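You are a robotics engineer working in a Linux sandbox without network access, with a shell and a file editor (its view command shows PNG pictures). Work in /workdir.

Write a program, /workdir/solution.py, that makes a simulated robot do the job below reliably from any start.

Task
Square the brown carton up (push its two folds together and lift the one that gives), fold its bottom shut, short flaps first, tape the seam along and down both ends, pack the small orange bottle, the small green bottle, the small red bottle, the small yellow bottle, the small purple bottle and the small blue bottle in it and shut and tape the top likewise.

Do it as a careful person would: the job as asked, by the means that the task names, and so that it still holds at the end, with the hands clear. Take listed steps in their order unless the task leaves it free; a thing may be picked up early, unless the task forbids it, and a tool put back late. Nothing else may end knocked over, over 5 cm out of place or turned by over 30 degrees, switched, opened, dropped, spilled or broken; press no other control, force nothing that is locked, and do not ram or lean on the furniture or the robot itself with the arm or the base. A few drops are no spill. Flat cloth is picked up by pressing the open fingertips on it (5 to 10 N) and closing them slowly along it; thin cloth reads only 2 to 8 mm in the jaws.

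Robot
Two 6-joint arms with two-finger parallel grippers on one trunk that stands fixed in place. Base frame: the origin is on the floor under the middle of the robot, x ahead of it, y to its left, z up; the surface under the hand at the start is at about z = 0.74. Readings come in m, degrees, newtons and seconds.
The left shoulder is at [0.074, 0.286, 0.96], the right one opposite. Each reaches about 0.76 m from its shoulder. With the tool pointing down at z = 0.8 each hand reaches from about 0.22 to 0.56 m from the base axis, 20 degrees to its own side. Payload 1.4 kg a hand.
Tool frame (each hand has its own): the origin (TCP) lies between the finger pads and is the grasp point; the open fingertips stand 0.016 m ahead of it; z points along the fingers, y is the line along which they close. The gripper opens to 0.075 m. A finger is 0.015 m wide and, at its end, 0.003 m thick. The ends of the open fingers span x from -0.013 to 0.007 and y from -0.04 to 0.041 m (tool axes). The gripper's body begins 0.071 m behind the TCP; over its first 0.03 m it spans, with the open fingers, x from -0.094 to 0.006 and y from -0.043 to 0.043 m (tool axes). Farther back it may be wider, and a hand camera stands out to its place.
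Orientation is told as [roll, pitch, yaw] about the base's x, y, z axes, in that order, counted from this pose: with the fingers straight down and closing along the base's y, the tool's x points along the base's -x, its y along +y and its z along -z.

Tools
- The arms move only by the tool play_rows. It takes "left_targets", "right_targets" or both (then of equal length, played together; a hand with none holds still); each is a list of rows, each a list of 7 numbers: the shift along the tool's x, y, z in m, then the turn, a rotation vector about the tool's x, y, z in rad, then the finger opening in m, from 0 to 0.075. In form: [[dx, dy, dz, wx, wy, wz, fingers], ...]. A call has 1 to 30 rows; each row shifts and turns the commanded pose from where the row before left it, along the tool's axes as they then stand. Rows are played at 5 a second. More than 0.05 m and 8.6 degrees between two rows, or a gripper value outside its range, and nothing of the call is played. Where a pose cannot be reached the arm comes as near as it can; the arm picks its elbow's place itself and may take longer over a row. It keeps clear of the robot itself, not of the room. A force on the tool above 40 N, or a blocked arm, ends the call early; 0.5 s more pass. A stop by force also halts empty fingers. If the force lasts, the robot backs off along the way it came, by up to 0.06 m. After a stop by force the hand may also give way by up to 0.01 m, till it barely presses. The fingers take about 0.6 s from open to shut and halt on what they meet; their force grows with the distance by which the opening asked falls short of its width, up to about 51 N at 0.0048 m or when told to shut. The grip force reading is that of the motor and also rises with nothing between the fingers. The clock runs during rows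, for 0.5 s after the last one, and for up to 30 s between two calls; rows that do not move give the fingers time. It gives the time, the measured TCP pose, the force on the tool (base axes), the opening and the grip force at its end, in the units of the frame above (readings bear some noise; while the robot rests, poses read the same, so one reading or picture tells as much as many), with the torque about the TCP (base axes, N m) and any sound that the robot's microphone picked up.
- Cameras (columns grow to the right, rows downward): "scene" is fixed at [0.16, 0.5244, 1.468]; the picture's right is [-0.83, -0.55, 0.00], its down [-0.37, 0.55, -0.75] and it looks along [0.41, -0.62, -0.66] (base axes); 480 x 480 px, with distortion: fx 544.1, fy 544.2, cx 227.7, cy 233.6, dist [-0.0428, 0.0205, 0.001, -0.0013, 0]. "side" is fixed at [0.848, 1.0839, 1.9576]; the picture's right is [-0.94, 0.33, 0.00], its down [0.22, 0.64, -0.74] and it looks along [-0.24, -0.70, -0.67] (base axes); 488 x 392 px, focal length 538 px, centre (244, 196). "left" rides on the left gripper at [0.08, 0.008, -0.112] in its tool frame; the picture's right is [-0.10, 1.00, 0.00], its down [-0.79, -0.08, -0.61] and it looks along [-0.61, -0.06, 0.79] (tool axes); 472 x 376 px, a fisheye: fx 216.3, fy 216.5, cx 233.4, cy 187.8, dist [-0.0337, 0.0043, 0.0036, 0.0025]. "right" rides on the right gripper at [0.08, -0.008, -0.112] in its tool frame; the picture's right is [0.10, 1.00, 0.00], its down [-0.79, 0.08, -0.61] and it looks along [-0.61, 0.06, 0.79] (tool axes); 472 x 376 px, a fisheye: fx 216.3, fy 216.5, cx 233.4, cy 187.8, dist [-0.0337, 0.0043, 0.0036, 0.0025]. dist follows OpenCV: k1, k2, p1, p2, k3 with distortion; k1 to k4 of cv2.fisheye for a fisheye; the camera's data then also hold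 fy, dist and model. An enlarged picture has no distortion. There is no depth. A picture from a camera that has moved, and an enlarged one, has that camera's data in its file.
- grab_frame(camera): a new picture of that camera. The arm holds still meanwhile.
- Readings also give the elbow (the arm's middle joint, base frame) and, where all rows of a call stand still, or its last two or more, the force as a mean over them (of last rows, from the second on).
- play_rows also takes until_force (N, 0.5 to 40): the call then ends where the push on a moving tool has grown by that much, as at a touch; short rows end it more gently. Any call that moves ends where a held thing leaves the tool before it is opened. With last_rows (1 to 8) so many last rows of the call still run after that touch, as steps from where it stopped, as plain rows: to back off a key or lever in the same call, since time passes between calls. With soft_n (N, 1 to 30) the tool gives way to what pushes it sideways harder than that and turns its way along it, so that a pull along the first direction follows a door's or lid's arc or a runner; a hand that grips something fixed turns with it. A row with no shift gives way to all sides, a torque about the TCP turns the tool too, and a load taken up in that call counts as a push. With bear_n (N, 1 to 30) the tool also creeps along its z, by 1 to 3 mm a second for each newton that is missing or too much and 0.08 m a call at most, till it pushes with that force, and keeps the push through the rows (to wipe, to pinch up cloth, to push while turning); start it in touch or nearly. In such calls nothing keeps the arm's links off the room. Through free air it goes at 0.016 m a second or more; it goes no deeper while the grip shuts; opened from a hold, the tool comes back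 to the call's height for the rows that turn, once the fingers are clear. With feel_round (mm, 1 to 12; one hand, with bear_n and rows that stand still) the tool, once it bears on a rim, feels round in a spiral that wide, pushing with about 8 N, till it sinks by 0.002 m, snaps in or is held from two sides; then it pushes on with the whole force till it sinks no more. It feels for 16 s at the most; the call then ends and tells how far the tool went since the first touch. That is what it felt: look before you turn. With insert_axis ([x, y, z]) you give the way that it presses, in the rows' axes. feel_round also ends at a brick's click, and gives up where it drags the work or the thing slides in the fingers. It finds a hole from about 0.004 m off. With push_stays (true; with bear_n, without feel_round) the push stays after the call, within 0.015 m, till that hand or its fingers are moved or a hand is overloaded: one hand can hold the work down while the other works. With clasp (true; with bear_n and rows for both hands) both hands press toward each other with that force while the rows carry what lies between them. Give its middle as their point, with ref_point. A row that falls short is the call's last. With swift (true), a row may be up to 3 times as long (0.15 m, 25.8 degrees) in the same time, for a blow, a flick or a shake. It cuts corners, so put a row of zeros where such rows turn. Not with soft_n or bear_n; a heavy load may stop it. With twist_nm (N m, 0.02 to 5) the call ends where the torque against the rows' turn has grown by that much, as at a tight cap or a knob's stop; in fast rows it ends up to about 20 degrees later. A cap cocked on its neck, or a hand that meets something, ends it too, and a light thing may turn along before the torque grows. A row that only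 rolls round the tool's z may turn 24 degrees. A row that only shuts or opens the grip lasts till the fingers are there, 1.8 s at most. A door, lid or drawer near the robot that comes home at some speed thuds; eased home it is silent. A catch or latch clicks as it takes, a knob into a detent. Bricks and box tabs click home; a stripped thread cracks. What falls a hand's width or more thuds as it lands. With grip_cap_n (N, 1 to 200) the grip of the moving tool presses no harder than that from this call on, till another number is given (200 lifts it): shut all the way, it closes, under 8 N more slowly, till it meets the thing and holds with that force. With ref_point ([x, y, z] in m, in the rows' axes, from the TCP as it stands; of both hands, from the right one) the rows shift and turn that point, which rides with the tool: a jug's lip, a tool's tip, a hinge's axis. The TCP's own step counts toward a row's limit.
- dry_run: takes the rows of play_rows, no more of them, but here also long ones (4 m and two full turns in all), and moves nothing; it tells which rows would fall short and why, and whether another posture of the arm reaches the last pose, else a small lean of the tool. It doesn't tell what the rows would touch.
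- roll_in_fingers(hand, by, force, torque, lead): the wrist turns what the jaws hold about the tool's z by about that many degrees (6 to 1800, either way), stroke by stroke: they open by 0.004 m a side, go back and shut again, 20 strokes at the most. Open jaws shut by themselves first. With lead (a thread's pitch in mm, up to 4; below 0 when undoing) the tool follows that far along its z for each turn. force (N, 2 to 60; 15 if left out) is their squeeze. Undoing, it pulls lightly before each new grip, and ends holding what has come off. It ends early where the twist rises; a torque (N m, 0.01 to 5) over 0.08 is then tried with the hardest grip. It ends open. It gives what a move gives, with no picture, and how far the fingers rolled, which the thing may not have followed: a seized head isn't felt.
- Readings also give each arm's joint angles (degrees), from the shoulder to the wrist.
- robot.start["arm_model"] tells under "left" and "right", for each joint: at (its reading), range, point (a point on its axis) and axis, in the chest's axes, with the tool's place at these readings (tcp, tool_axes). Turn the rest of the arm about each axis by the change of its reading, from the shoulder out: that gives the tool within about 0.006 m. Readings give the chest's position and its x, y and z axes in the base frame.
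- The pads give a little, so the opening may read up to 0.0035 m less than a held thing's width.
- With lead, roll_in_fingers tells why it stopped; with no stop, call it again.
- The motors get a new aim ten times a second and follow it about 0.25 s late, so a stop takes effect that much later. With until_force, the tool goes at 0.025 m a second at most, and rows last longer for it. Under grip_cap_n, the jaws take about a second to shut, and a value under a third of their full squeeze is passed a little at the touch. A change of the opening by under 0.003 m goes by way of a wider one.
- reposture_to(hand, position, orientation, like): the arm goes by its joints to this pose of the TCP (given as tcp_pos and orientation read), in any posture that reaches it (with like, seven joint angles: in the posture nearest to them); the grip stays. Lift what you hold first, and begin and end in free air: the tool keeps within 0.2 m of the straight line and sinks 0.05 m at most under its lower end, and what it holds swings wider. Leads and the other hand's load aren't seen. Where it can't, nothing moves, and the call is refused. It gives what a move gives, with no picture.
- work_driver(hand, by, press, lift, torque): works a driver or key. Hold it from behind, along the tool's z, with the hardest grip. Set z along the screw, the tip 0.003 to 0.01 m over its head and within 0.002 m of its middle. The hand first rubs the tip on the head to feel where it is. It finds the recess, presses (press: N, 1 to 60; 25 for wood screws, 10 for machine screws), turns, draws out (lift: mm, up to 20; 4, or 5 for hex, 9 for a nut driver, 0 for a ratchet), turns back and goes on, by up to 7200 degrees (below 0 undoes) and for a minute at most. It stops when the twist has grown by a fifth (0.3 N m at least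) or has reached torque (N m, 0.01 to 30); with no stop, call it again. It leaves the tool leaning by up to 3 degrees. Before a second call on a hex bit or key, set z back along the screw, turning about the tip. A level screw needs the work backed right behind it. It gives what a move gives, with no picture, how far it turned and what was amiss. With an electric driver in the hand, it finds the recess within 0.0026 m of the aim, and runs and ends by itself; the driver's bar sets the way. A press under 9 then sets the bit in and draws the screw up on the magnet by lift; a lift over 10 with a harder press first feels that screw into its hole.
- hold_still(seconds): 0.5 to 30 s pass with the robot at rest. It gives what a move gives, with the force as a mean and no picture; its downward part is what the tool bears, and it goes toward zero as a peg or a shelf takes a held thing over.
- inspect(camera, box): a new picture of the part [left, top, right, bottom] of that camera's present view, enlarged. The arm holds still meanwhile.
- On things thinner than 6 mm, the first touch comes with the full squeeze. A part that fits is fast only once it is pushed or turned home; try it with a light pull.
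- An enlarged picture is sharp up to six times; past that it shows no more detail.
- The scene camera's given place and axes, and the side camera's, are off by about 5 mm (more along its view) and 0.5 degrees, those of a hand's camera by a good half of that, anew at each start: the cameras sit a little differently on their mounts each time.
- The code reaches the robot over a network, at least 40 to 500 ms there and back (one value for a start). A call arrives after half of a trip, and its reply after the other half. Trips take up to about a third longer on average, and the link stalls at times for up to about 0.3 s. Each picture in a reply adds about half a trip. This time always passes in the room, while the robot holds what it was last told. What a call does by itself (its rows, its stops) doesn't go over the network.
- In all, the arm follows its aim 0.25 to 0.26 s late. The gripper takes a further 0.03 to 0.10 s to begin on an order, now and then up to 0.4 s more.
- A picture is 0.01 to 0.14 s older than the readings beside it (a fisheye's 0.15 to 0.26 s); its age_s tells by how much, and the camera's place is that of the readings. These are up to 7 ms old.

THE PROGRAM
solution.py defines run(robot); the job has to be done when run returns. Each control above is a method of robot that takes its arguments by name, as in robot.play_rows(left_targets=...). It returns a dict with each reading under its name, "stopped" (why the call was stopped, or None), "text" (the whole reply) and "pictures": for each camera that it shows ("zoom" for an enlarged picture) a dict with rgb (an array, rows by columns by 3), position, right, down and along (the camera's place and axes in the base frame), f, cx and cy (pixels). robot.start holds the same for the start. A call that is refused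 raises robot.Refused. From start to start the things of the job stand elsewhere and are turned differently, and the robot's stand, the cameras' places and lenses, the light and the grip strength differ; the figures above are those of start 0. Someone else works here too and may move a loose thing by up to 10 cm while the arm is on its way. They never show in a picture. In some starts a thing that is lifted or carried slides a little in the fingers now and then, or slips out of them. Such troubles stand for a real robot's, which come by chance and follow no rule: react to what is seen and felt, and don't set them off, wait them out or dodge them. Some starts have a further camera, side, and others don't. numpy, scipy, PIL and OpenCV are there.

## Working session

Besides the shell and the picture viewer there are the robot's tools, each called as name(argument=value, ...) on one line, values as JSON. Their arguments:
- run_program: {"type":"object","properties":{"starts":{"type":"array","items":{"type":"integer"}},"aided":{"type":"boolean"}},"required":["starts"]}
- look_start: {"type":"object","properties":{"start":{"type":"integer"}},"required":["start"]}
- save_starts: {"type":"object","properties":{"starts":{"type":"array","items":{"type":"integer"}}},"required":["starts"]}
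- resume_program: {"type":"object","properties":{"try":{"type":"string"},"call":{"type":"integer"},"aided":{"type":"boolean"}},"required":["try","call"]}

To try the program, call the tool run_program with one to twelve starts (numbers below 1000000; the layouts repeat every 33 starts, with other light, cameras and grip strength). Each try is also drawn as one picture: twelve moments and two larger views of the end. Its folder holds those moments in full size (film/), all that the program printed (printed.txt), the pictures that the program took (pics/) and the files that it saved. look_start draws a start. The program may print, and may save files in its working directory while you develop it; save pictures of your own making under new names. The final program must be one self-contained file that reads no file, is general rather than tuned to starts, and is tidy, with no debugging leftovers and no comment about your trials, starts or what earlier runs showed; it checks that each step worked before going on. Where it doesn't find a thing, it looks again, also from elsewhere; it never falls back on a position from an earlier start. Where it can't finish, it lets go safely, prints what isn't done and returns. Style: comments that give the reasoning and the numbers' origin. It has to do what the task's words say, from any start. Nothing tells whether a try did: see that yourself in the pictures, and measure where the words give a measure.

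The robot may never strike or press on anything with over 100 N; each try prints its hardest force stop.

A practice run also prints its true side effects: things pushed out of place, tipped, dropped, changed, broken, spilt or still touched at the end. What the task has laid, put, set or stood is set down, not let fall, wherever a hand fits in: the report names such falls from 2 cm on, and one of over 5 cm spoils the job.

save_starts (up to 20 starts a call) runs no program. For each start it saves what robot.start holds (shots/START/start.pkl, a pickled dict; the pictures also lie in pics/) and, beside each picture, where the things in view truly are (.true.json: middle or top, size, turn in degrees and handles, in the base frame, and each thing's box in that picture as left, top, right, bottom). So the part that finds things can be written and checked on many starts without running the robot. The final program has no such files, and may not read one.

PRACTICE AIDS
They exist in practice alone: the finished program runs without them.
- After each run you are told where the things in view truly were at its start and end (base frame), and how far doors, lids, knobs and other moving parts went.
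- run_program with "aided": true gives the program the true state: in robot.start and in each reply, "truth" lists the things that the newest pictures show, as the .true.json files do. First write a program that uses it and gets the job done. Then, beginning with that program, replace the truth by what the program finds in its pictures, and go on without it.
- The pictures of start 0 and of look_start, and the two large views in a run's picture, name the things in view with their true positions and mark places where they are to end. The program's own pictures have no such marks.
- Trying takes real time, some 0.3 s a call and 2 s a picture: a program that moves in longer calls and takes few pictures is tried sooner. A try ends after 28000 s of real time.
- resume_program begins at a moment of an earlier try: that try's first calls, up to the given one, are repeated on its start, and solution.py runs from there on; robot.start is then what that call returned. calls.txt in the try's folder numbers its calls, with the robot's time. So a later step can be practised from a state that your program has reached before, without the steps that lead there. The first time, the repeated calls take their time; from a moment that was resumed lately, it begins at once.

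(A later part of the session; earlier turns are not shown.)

View /workdir/runs/047_start2/film.png

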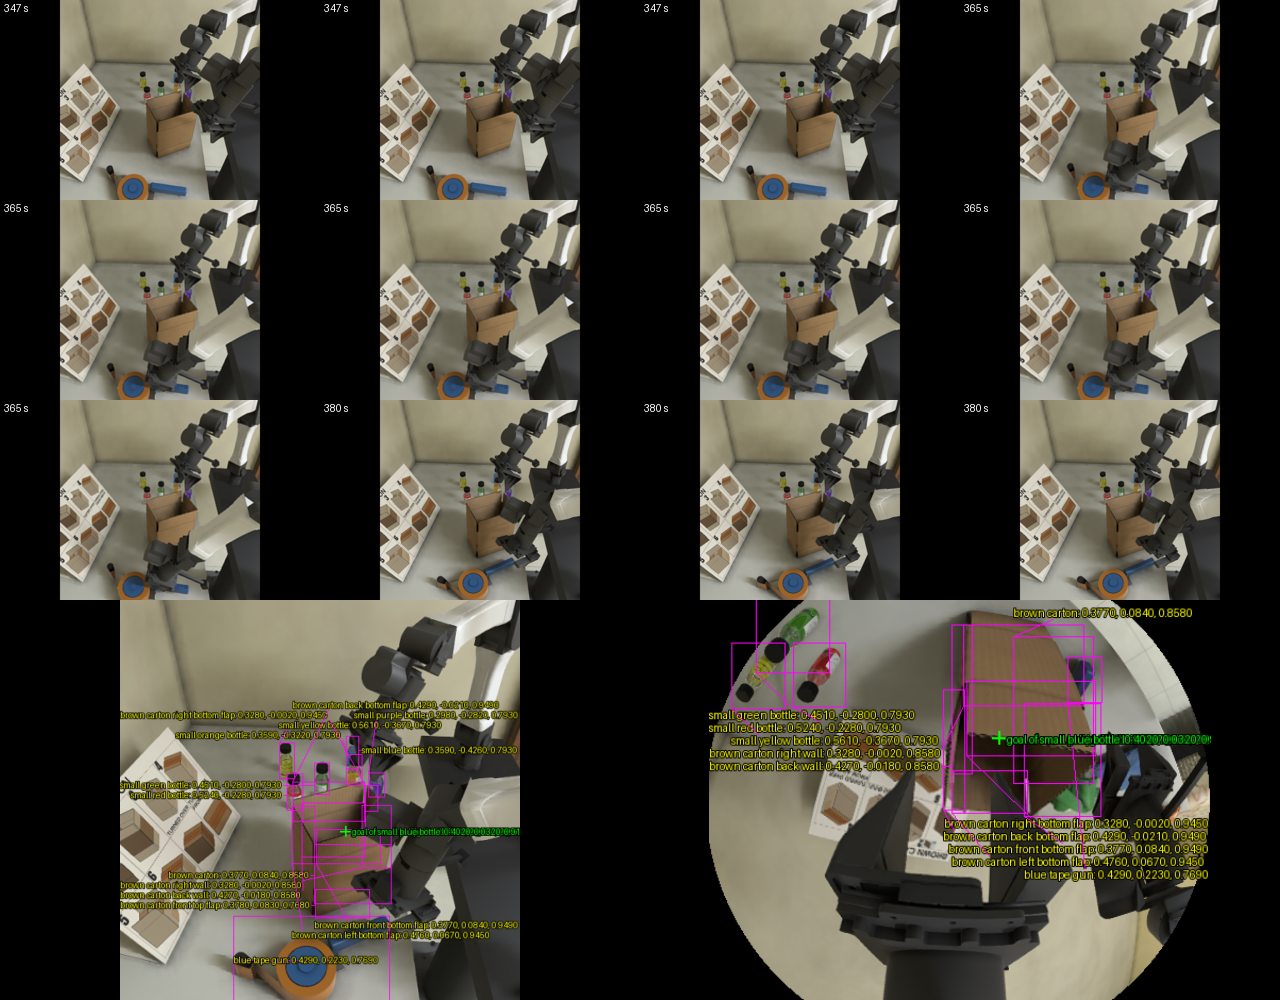

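```bash
cd /workdir; ls; ls src tools; wc -l src/*.py
```

```text
__pycache__
pics
runs
shots
solution.py
src
start0
tools
v
src:
base.py
dbg.py
devrun.py
gun.py
job1.py
job2.py
old
see.py

tools:
a.py
an.py
b.py
bt.py
c.py
cam.py
dev
ed.py
fitc.py
fl.py
gaps.py
h.py
jq.py
last
lay.py
looks
mk
mm
mock.py
mont.py
o
off.py
opt.py
ov.py
pk.py
q.py
show
t.py
t2.py
tr.py
vis.py
  459 src/base.py
  105 src/dbg.py
   13 src/devrun.py
   37 src/gun.py
  375 src/job1.py
  333 src/job2.py
  304 src/see.py
 1626 total
```

```bash
cd /workdir; cat src/base.py
```

```text
import numpy as np
import cv2
from scipy.optimize import linear_sum_assignment
from scipy.spatial.transform import Rotation

TABLE = 0.74
HANDS = ("left", "right")
SIDE = {"left": 1.0, "right": -1.0}
OPEN = 0.075
X, Y, Z = np.eye(3)
DOWN = np.diag([-1.0, 1.0, -1.0])


def vec(*a):
    return np.array(a, float)


def unit(v):
    v = np.asarray(v, float)
    return v / np.linalg.norm(v)


def rot(axis, deg):
    return Rotation.from_rotvec(unit(axis) * np.radians(deg)).as_matrix()


def pose(p, R=None):
    T = np.eye(4)
    T[:3, 3] = p
    if R is not None:
        T[:3, :3] = R
    return T


def inv(T):
    return pose(-T[:3, :3].T @ T[:3, 3], T[:3, :3].T)


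def apply(T, P):
    return np.asarray(P, float) @ T[:3, :3].T + T[:3, 3]


def shifted(T, d):
    return pose(T[:3, 3] + d, T[:3, :3])


def turned(T, point, axis, deg):
    R = rot(axis, deg)
    return pose(point + R @ (T[:3, 3] - point), R @ T[:3, :3])


def axes(z, x=None, y=None):
    z = unit(z)
    if y is None:
        y = unit(np.cross(z, x))
        return np.column_stack([np.cross(y, z), y, z])
    x = unit(np.cross(y, z))
    return np.column_stack([x, np.cross(z, x), z])


def rotvec(R):
    return Rotation.from_matrix(R).as_rotvec()


def blend(A, B, s):
    w = rotvec(A[:3, :3].T @ B[:3, :3])
    return pose((1 - s) * A[:3, 3] + s * B[:3, 3], A[:3, :3] @ Rotation.from_rotvec(s * w).as_matrix())


def gap(A, B):
    return np.linalg.norm(A[:3, 3] - B[:3, 3]), np.degrees(np.linalg.norm(rotvec(A[:3, :3].T @ B[:3, :3])))


def wrap(deg):
    return (deg + 180.0) % 360.0 - 180.0


def level(v):
    return v * vec(1, 1, 0)


def yaw_of(T):
    return atan2d(T[1, 0], T[0, 0])


def cosd(a):
    return np.cos(np.radians(a))


def sind(a):
    return np.sin(np.radians(a))


def atan2d(a, b):
    return np.degrees(np.arctan2(a, b))


# Arm lengths, from the joint points in robot.start["arm_model"].
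UPPER, FORE, WRIST, FORE_BEND = 0.264, 0.2523, 0.074, 13.76
WRIST_TO_TCP = vec(0.044, 0.0, 0.1665)
LIMITS = np.array([[-148, 173], [-88, 118], [16, 175], [-88, 88], [2, 178], [-118, 118]], float)
TIP = vec(0.0, 0.0, 0.016)


def ik(hand, T):
    s = SIDE[hand]
    R = T[:3, :3]
    w = T[:3, 3] - R @ WRIST_TO_TCP - vec(0.06, 0.3 * s, 0.96)
    az = atan2d(w[1], w[0])
    out, nrm = vec(cosd(az), sind(az), 0), vec(-sind(az), cosd(az), 0)
    z = R[:, 2]
    elev = atan2d(z[2], z @ out)
    if elev > 90:
        elev -= 360
    side = np.degrees(np.arcsin(np.clip(z @ nrm, -1, 1)))
    r, h = w @ out - 0.02 - WRIST * cosd(elev), w[2] - WRIST * sind(elev)
    c = (r * r + h * h - UPPER ** 2 - FORE ** 2) / (2 * UPPER * FORE)
    bend = np.degrees(np.arccos(np.clip(c, -1, 1)))
    up = atan2d(h, r) + atan2d(FORE * sind(bend), UPPER + FORE * cosd(bend))
    j2, j3 = 90 - up, bend + FORE_BEND
    x0 = sind(elev) * out - cosd(elev) * Z
    roll = atan2d(np.cross(x0, R[:, 0]) @ z, x0 @ R[:, 0])
    return vec(-s * az, j2, j3 - 300 * max(c - 1, 0), 90 - j2 - j3 - elev, 90 + s * side, -s * roll)


def fk(hand, q, points=False):
    s = SIDE[hand]
    az = -s * q[0]
    out, nrm = vec(cosd(az), sind(az), 0), vec(-sind(az), cosd(az), 0)
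    def way(e):
        return cosd(e) * out + sind(e) * Z
    elev = 90 - q[1] - q[2] - q[3]
    sh = vec(0.06, 0.3 * s, 0.96) + 0.02 * out
    el = sh + UPPER * way(90 - q[1])
    wr = el + FORE * way(90 + FORE_BEND - q[1] - q[2])
    w = wr + WRIST * way(elev)
    side = s * (q[4] - 90)
    z = cosd(side) * way(elev) + sind(side) * nrm
    x0 = way(elev - 90)
    x = cosd(q[5]) * x0 - s * sind(q[5]) * np.cross(z, x0)
    R = np.column_stack([x, np.cross(z, x), z])
    T = pose(w + R @ WRIST_TO_TCP, R)
    return (T, np.array([sh, el, wr, w])) if points else T


def margin(hand, T):
    """How many degrees the joints are from their limits. A wrist near the shoulder's axis counts as a limit too."""
    q, aside = ik(hand, T), np.hypot(*(apply(T, -WRIST_TO_TCP)[:2] - (0.06, 0.3 * SIDE[hand])))
    bend = q[2] - LIMITS[2, 0]
    return min((q - LIMITS[:, 0]).min(), (LIMITS[:, 1] - q).min(), 400 * (aside - 0.12), max(bend, 0) ** 2 / 45)


def body(hand, T, opening=0.0, held=()):
    """Balls (centres, radii) that cover the hand and the arm."""
    balls = [(-0.044, 0, z, 0.031) for z in (-0.11, -0.14, -0.17)] + [(0.08, 0.008 * SIDE[hand], -0.112, 0.016)]
    balls += [(x, 0, -0.122, 0.008) for x in (0.02, 0.05)]
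    for s in (-1, 1):
        for x, z, r in ((0.0, 0.012, 0.004), (-0.005, -0.01, 0.008), (-0.007, -0.04, 0.012), (-0.03, -0.035, 0.011), (-0.06, -0.058, 0.012)):
            balls.append((x, s * (opening / 2 + 0.5 * r), z, r))
        balls += [(x, s * (0.045 - opening / 4), -0.085, 0.016) for x in (-0.01, -0.044, -0.078)]
    balls = np.array([*balls, *held])
    shoulder, elbow, wrist, centre = fk(hand, ik(hand, T), True)[1]
    across = unit(np.cross(shoulder - vec(0.06, 0.3 * SIDE[hand], 0.96), Z))
    knee = elbow + 0.06 * rot(across, 90 - FORE_BEND) @ unit(wrist - elbow)
    motor = centre + 0.066 * np.cross(across, unit(centre - wrist))
    arm = np.vstack([np.linspace(wrist, motor, 3)[1:], np.linspace(wrist, knee, 6), np.linspace(elbow, shoulder, 5)[:3]])
    return np.vstack([apply(T, balls[:, :3]), arm]), np.r_[balls[:, 3], np.full(len(arm), 0.036)]


def tool(back, left, yaw):
    """The tool's axes when it is turned by yaw and its wrist then leans back (to the robot) and to the left."""
    return Rotation.from_rotvec(np.radians([-left, -back, 0])).as_matrix() @ rot(Z, yaw) @ DOWN


def bearing(hand, p):
    return atan2d(p[1] - 0.3 * SIDE[hand], p[0] - 0.06)


def reaching(hand, p, lean, turn=0.0):
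    """The tool's axes when it leans from p toward its own shoulder, which gives it the longest reach."""
    return rot(Z, bearing(hand, p) + turn) @ tool(lean, 0, 0)


# The table, the plate that the arms stand on, the mast between them, and the side on which the table stands against a wall.
FIXED = [(pose(vec(0.7, 0, TABLE - 0.1)), vec(0.5, 1, 0.1)), (pose(vec(0, 0, 0.88)), vec(0.145, 0.45, 0.03)),
         (pose(vec(0, 0, 1.3)), vec(0.06, 0.06, 0.5)), (pose(vec(0.5, -0.7, 1)), vec(1, 0.2, 1))]


def room(balls, solids):
    """The least distance between balls and boxes (pose, half sizes)."""
    least = 1.0
    for T, half in solids:
        d = np.abs(apply(inv(T), balls[0])) - half
        least = min(least, (np.linalg.norm(np.maximum(d, 0), axis=1) + np.minimum(d.max(1), 0) - balls[1]).min())
    return least


def apart(a, b):
    return (np.linalg.norm(a[0][:, None] - b[0], axis=2) - a[1][:, None] - b[1]).min()


def at(p, R, ref=TIP):
    """The tool pose that has the tool's point ref at p."""
    return pose(np.asarray(p, float) - R @ ref, R)


def project(cam, P):
    d = np.asarray(P, float) - cam["position"]
    x, y, z = d @ cam["right"], d @ cam["down"], d @ cam["along"]
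    if cam.get("model") == "fisheye":
        r = np.maximum(np.hypot(x, y), 1e-9)
        t, k = np.arctan2(r, z), cam["dist"]
        s = t * (1 + k[0] * t ** 2 + k[1] * t ** 4 + k[2] * t ** 6 + k[3] * t ** 8) / r
        a, b = x * s, y * s
    else:
        z = np.maximum(z, 1e-3)
        a, b = x / z, y / z
        if cam.get("model") == "radial":
            k1, k2, p1, p2, k3 = cam["dist"]
            r2 = a * a + b * b
            s = 1 + k1 * r2 + k2 * r2 ** 2 + k3 * r2 ** 3
            a, b = a * s + 2 * p1 * a * b + p2 * (r2 + 2 * a * a), b * s + p1 * (r2 + 2 * b * b) + 2 * p2 * a * b
    return np.stack([cam["f"] * a + cam["cx"], cam.get("fy", cam["f"]) * b + cam["cy"]], -1)


# Joint stiffness (N m / rad) and the lag that friction causes (degrees), from command against reading.
STIFF = vec(80, 80, 80, 10, 10, 10)
LAG = vec(0.37, 1.05, 0.95, 1.15, 0.9, 0.7)
CREEP = vec(6, 10, 8, 3, 4, 2.5)
STRIDE = vec(4.5, 4, 5, 7, 7, 7.5)
NONE = np.zeros(3)


def jacobian(hand, q, ref=TIP):
    T, (shoulder, elbow, wrist, centre) = fk(hand, q, True)
    s, p = SIDE[hand], apply(T, ref)
    across = vec(sind(s * q[0]), cosd(q[0]), 0)
    turns = np.array([-s * Z, across, across, across, s * np.cross(unit(centre - wrist), across), -s * T[:3, 2]])
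    return np.cross(turns, p - np.array([vec(0.06, 0.3 * s, 0), shoulder, elbow, wrist, centre, centre])).T


class Trouble(Exception):
    """A step did not work."""


class Arms:
    def __init__(self, robot):
        self.robot = robot
        self.last = robot.start if "left_tcp_pos" in robot.start else robot.hold_still(seconds=0.5)
        self.cmd, self.goal, self.push, self.lead, self.trim = {}, {}, {}, {}, {}
        self.grip = {h: OPEN if self.width(h) > 0.07 else 0.0 for h in HANDS}
        self.things, self.heard = list, ""
        self.sag = {h: np.zeros(6) for h in HANDS}
        self.off = {h: np.zeros(6) for h in HANDS}
        self.load = {h: (0.0, NONE) for h in HANDS}
        self.point = {h: TIP for h in HANDS}
        self.held = {h: np.zeros((0, 4)) for h in HANDS}
        for h in HANDS:
            self.rebase(h)

    def rebase(self, hand):
        self.cmd[hand], self.goal[hand] = self.reading(hand), self.read(hand)
        self.push[hand], self.trim[hand], self.lead[hand] = NONE, NONE, np.zeros(6)

    def reading(self, hand):
        return pose(self.last[hand + "_tcp_pos"], Rotation.from_euler("xyz", self.last[hand + "_orientation"], degrees=True).as_matrix() @ DOWN)

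    def read(self, hand):
        return fk(hand, ik(hand, self.reading(hand)) + self.off[hand])

    def correct(self, hand, off):
        """Takes a new estimate of how far the joints truly are from their readings; the arm stays where it is."""
        self.goal[hand] = fk(hand, ik(hand, self.goal[hand]) + off - self.off[hand])
        self.off[hand] = off

    def tip(self, hand):
        return apply(self.read(hand), self.point[hand])

    def miss(self, hand):
        return apply(self.goal[hand], self.point[hand]) - self.tip(hand)

    def width(self, hand):
        return self.last[hand + "_grip_width"]

    def force(self, hand):
        return np.array(self.last.get(hand + "_mean force", self.last[hand + "_ft_force"]))

    def command(self, hand, T, push):
        q = ik(hand, T)
        step = q - ik(hand, self.goal[hand])
        if np.abs(step).max() > 1e-6:
            self.lead[hand] = np.clip(step / 0.2 * CREEP, -LAG, LAG)
        self.goal[hand], self.push[hand] = T, push
        weight, middle = self.load[hand]
        torque = jacobian(hand, q, self.point[hand]).T @ push + jacobian(hand, q, middle)[2] * weight
        aim, ahead = ik(hand, shifted(T, self.trim[hand])) - self.off[hand], self.lead[hand] + self.sag[hand] + np.degrees(torque / STIFF)
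        # A tool that stays 20 degrees behind its command is taken for blocked.
        twist = gap(fk(hand, aim), fk(hand, aim + ahead))[1]
        self.twist = max(getattr(self, "twist", 0), twist)  # DBG
        return fk(hand, np.clip(aim + ahead * 17 / max(twist, 17), *LIMITS.T))

    def parted(self, aims):
        """The robot refuses commands that bring the arms within 12 mm, though a hand that presses never gets there."""
        for _ in range(4):
            (a, ra), (b, rb) = (body(h, aims.get(h, self.cmd[h]), self.grip[h]) for h in HANDS)
            lack = 0.014 + ra[:, None] + rb - np.linalg.norm(a[:, None] - b, axis=2)
            i, j = np.unravel_index(lack.argmax(), lack.shape)
            if lack[i, j] < 0.001:
                break
            self.parting = max(getattr(self, "parting", 0), lack[i, j])  # DBG
            aims = {h: shifted(T, SIDE[h] * unit(a[i] - b[j]) * lack[i, j] / len(aims)) for h, T in aims.items()}
        return aims

    def eased(self, hand, path):
        """Draws a long last row out, so that the arm does not swing past its end and stick there."""
        before, (T, opening, push) = path[-2][0] if len(path) > 1 else self.goal[hand], path[-1]
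        step = np.abs(ik(hand, T) - ik(hand, before)).max()
        shares = (0.5, 0.78, 0.92, 1) if step > 2.5 else (0.55, 0.85, 1) if step > 0.8 else (1,)
        return path[:-1] + [(blend(before, T, s), opening, push) for s in shares]

    def play(self, paths, again=False):
        """paths: {hand: [(pose, opening, push), ...]}, one entry a row."""
        rows, paths = {h: [] for h in paths}, {h: self.eased(h, p) for h, p in paths.items()}
        for h, p in paths.items():  # DBG
            T = min((r[0] for r in p), key=lambda T: margin(h, T))  # DBG
            if margin(h, T) < -1: print("   limit", h, ik(h, T).round())  # DBG
        for i in range(max(len(p) for p in paths.values())):
            aims = {}
            for h, path in paths.items():
                T, self.grip[h], push = path[min(i, len(path) - 1)]
                aims[h] = self.command(h, T, push)
            aims = self.parted(aims)
            parts = 1 + int(max((gap(self.cmd[h], aims[h]) / vec(0.049, 8.5)).max() for h in paths))
            for h in paths:
                for T in [blend(self.cmd[h], aims[h], (k + 1) / parts) for k in range(parts)]:
                    D = inv(self.cmd[h]) @ T
                    rows[h].append([float(a) for a in (*D[:3, 3], *rotvec(D[:3, :3]), self.grip[h])])
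                    self.cmd[h] = T
        if getattr(self, 'parting', 0): print('   parted', self.robot.n + 1, round(self.parting * 1000)); self.parting = 0  # DBG
        if self.twist > 17: print('   twist', self.robot.n + 1, round(self.twist)); self.twist = 0  # DBG
        for first in range(0, len(rows[h]), 30):
            self.last = self.robot.play_rows(**{h + "_targets": r[first:first + 30] for h, r in rows.items()})
            self.heard += " ".join(line for line in self.last["text"].split("\n") if "heard" in line)
            stop = self.last["stopped"] or "out of reach" in self.last["text"] and "a pose was out of reach"
            if stop:
                print("!!", self.robot.n, stop[:120], [l[:6] + l[50:] for l in self.last["text"].split("\n") if "reach" in l])  # DBG
                # A hand that presses lags so far that it may be taken for blocked, which takes the push off both.
                if "blocked" in stop and not again and any(self.push[h].any() for h in paths):
                    self.cmd = {h: self.reading(h) for h in HANDS}
                    return self.play({h: [(self.goal[h], self.grip[h], s * self.push[h]) for s in (0.4, 0.7, 1)] for h in HANDS}, True)
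                for h in HANDS if "blocked" in stop else paths:
                    self.rebase(h)
                raise Trouble(stop)

    def path(self, hand, goals=None, grip=None, push=NONE, speed=0.15, spin=40.0):
        T, poses, F = self.goal[hand], [], pose(self.point[hand])
        for G in [T] if goals is None else [goals] if isinstance(goals, np.ndarray) else goals:
            d, a = gap(T, G)
            n = 1 + int(max(d / (0.2 * speed), a / (0.2 * spin), 0 if poses else np.linalg.norm(push - self.push[hand]) / 3))
            poses += [blend(T @ F, G @ F, (i + 1) / n) @ inv(F) for i in range(n)]
            T = G
        pushes = np.linspace(self.push[hand], push, len(poses) + 1)[1:]
        return [(T, self.grip[hand] if grip is None else grip, f) for T, f in zip(poses, pushes)]

    def swing(self, hand, G, grip=None):
        a, b = ik(hand, self.goal[hand]), ik(hand, G)
        n = 1 + int(max((gap(self.goal[hand], G) / vec(0.035, 7)).max(), np.abs(a - b).max() / 7))
        return [(fk(hand, q), self.grip[hand] if grip is None else grip, NONE) for q in np.linspace(a, b, n + 1)[1:]]

    def freedom(self, hand, opening):
        """A function that tells how far a pose is from the things, from the other arm and from the joints' limits."""
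        other = HANDS[hand == "left"]
        # A hand that presses is commanded well beyond its true place, and the robot guards the commanded place too.
        arm = [np.concatenate(both) for both in zip(*(body(other, T[other], self.grip[other], self.held[other]) for T in (self.goal, self.cmd)))]
        things = self.things()

        def free(T):
            balls = body(hand, T, opening, self.held[hand])
            return vec(room(balls, things), room(balls, FIXED), apart(balls, arm) - 0.01, margin(hand, T) / 250)

        return free

    def travel(self, hand, G, grip=None):
        """Goes to G through free air, by a short detour that keeps clear of the things and the other arm."""
        S, self.trim[hand] = self.goal[hand], NONE
        self.grip[hand] = min(self.grip[hand], OPEN if grip is None else grip)
        free = self.freedom(hand, self.grip[hand])
        ends, chance = [(T, free(T) - 0.003) for T in (S, G)], np.random.default_rng(0)
        first, last = ik(hand, S), ik(hand, G)

        def way(via):
            stops = [first, *via, last]
            return [fk(hand, q) for a, b in zip(stops, stops[1:]) for q in np.linspace(a, b, int(1.99 + np.abs((a - b) / STRIDE).max()))[1:]] or [G]

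        def cost(via, bound):
            length, lack = np.linalg.norm(np.diff([first, *via, last], axis=0) / STRIDE, axis=1).sum(), 0.0
            for T in sorted(way(via), key=lambda T: chance.random()):
                # Close to the two ends no more room is asked for than they have themselves.
                lack = max(lack, (np.min([f + 0.25 * gap(T, E)[0] for E, f in ends], axis=0).clip(max=0.025) - free(T)).max())
                if length + 5000 * lack > bound:
                    break
            return length + 5000 * lack, lack, via

        def exits(T):
            ways = [ik(hand, shifted(T, d)) for d in (NONE, -0.06 * T[:3, 2], 0.06 * Z, 0.13 * Z, 0.1 * Z - 0.06 * T[:3, 2])]
            return [(q, q - vec(outward, 0, 0, 0, 0, 0)) for outward in (0, 25, 50) for q in ways]

        best = (1e9,)
        for via in [p + q[::-1] for p in exits(S) for q in exits(G)]:
            best = min(best, cost(np.array(via), best[0]), key=lambda c: c[0])
        for n in range(600):
            if best[1] < n * 1e-5:
                break
            best = min(best, cost(best[2] + chance.normal(size=6) * STRIDE * chance.choice((0.5, 1.5, 4)) * chance.choice(2, (4, 1)), best[0]), key=lambda c: c[0])
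        if best[1] > 0.004: print("   tight travel", hand, round(best[1] * 1000), [(f * 1000).round() for _, f in ends])  # DBG
        rows = [(T, self.grip[hand], NONE) for T in way(best[2])]
        self.play({hand: rows if grip is None else self.eased(hand, rows) + [(G, grip, NONE)]})
        self.learn(hand)

    def move(self, hand, goals=None, **how):
        return self.play({hand: self.path(hand, goals, **how)})

    def both(self, left, right, pushes=(NONE, NONE), grips=(None, None), **how):
        return self.play({h: self.path(h, G, g, f, **how) for h, G, g, f in zip(HANDS, (left, right), grips, pushes)})

    def follow(self, paths, *steered, normal=NONE):
        """Plays the paths, then adds to the steered hands' aim what they have stayed short of it, except along normal."""
        self.play(paths)
        for h in steered:
            trim = self.trim[h] + 0.7 * self.miss(h)
            self.trim[h] = np.clip(trim - (trim @ normal) * normal, -0.025, 0.025)

    def fingers(self, hand, opening):
        self.play({hand: [(self.goal[hand], opening, self.push[hand])]})
        return self.width(hand)

    def ease_off(self, *hands):
        """Takes the push off where the hand is: a fingertip that is lifted while it still sticks drags the carton along."""
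        for h in hands:
            self.goal[h], self.trim[h] = shifted(self.goal[h], -self.miss(h)), NONE
        self.play({h: self.path(h) for h in hands})

    def carry(self, hand, balls=np.zeros((0, 4)), point=TIP, weight=0.0, middle=NONE):
        """Notes what the hand holds (nothing, if nothing is given), in the tool's axes."""
        self.held[hand], self.point[hand], self.load[hand] = balls, point, (weight, middle)

    def learn(self, hand):
        """After a move through free air: what the joints have stayed off their goal is their sag in this posture."""
        e = ik(hand, self.goal[hand]) - ik(hand, self.read(hand))
        self.sag[hand] = np.clip(self.sag[hand] + 0.7 * e, -3, 3)
        return e

    def settle(self, hand, within=0.002):
        for _ in range(3):
            e = self.learn(hand)
            if np.linalg.norm(self.miss(hand)) < within:
                return
            self.lead[hand] = np.where(np.abs(e) > 0.15 * vec(1, 1, 1, 2, 2, 4), np.sign(e) * LAG, 0.5 * self.lead[hand])
            self.fingers(hand, self.grip[hand])
```

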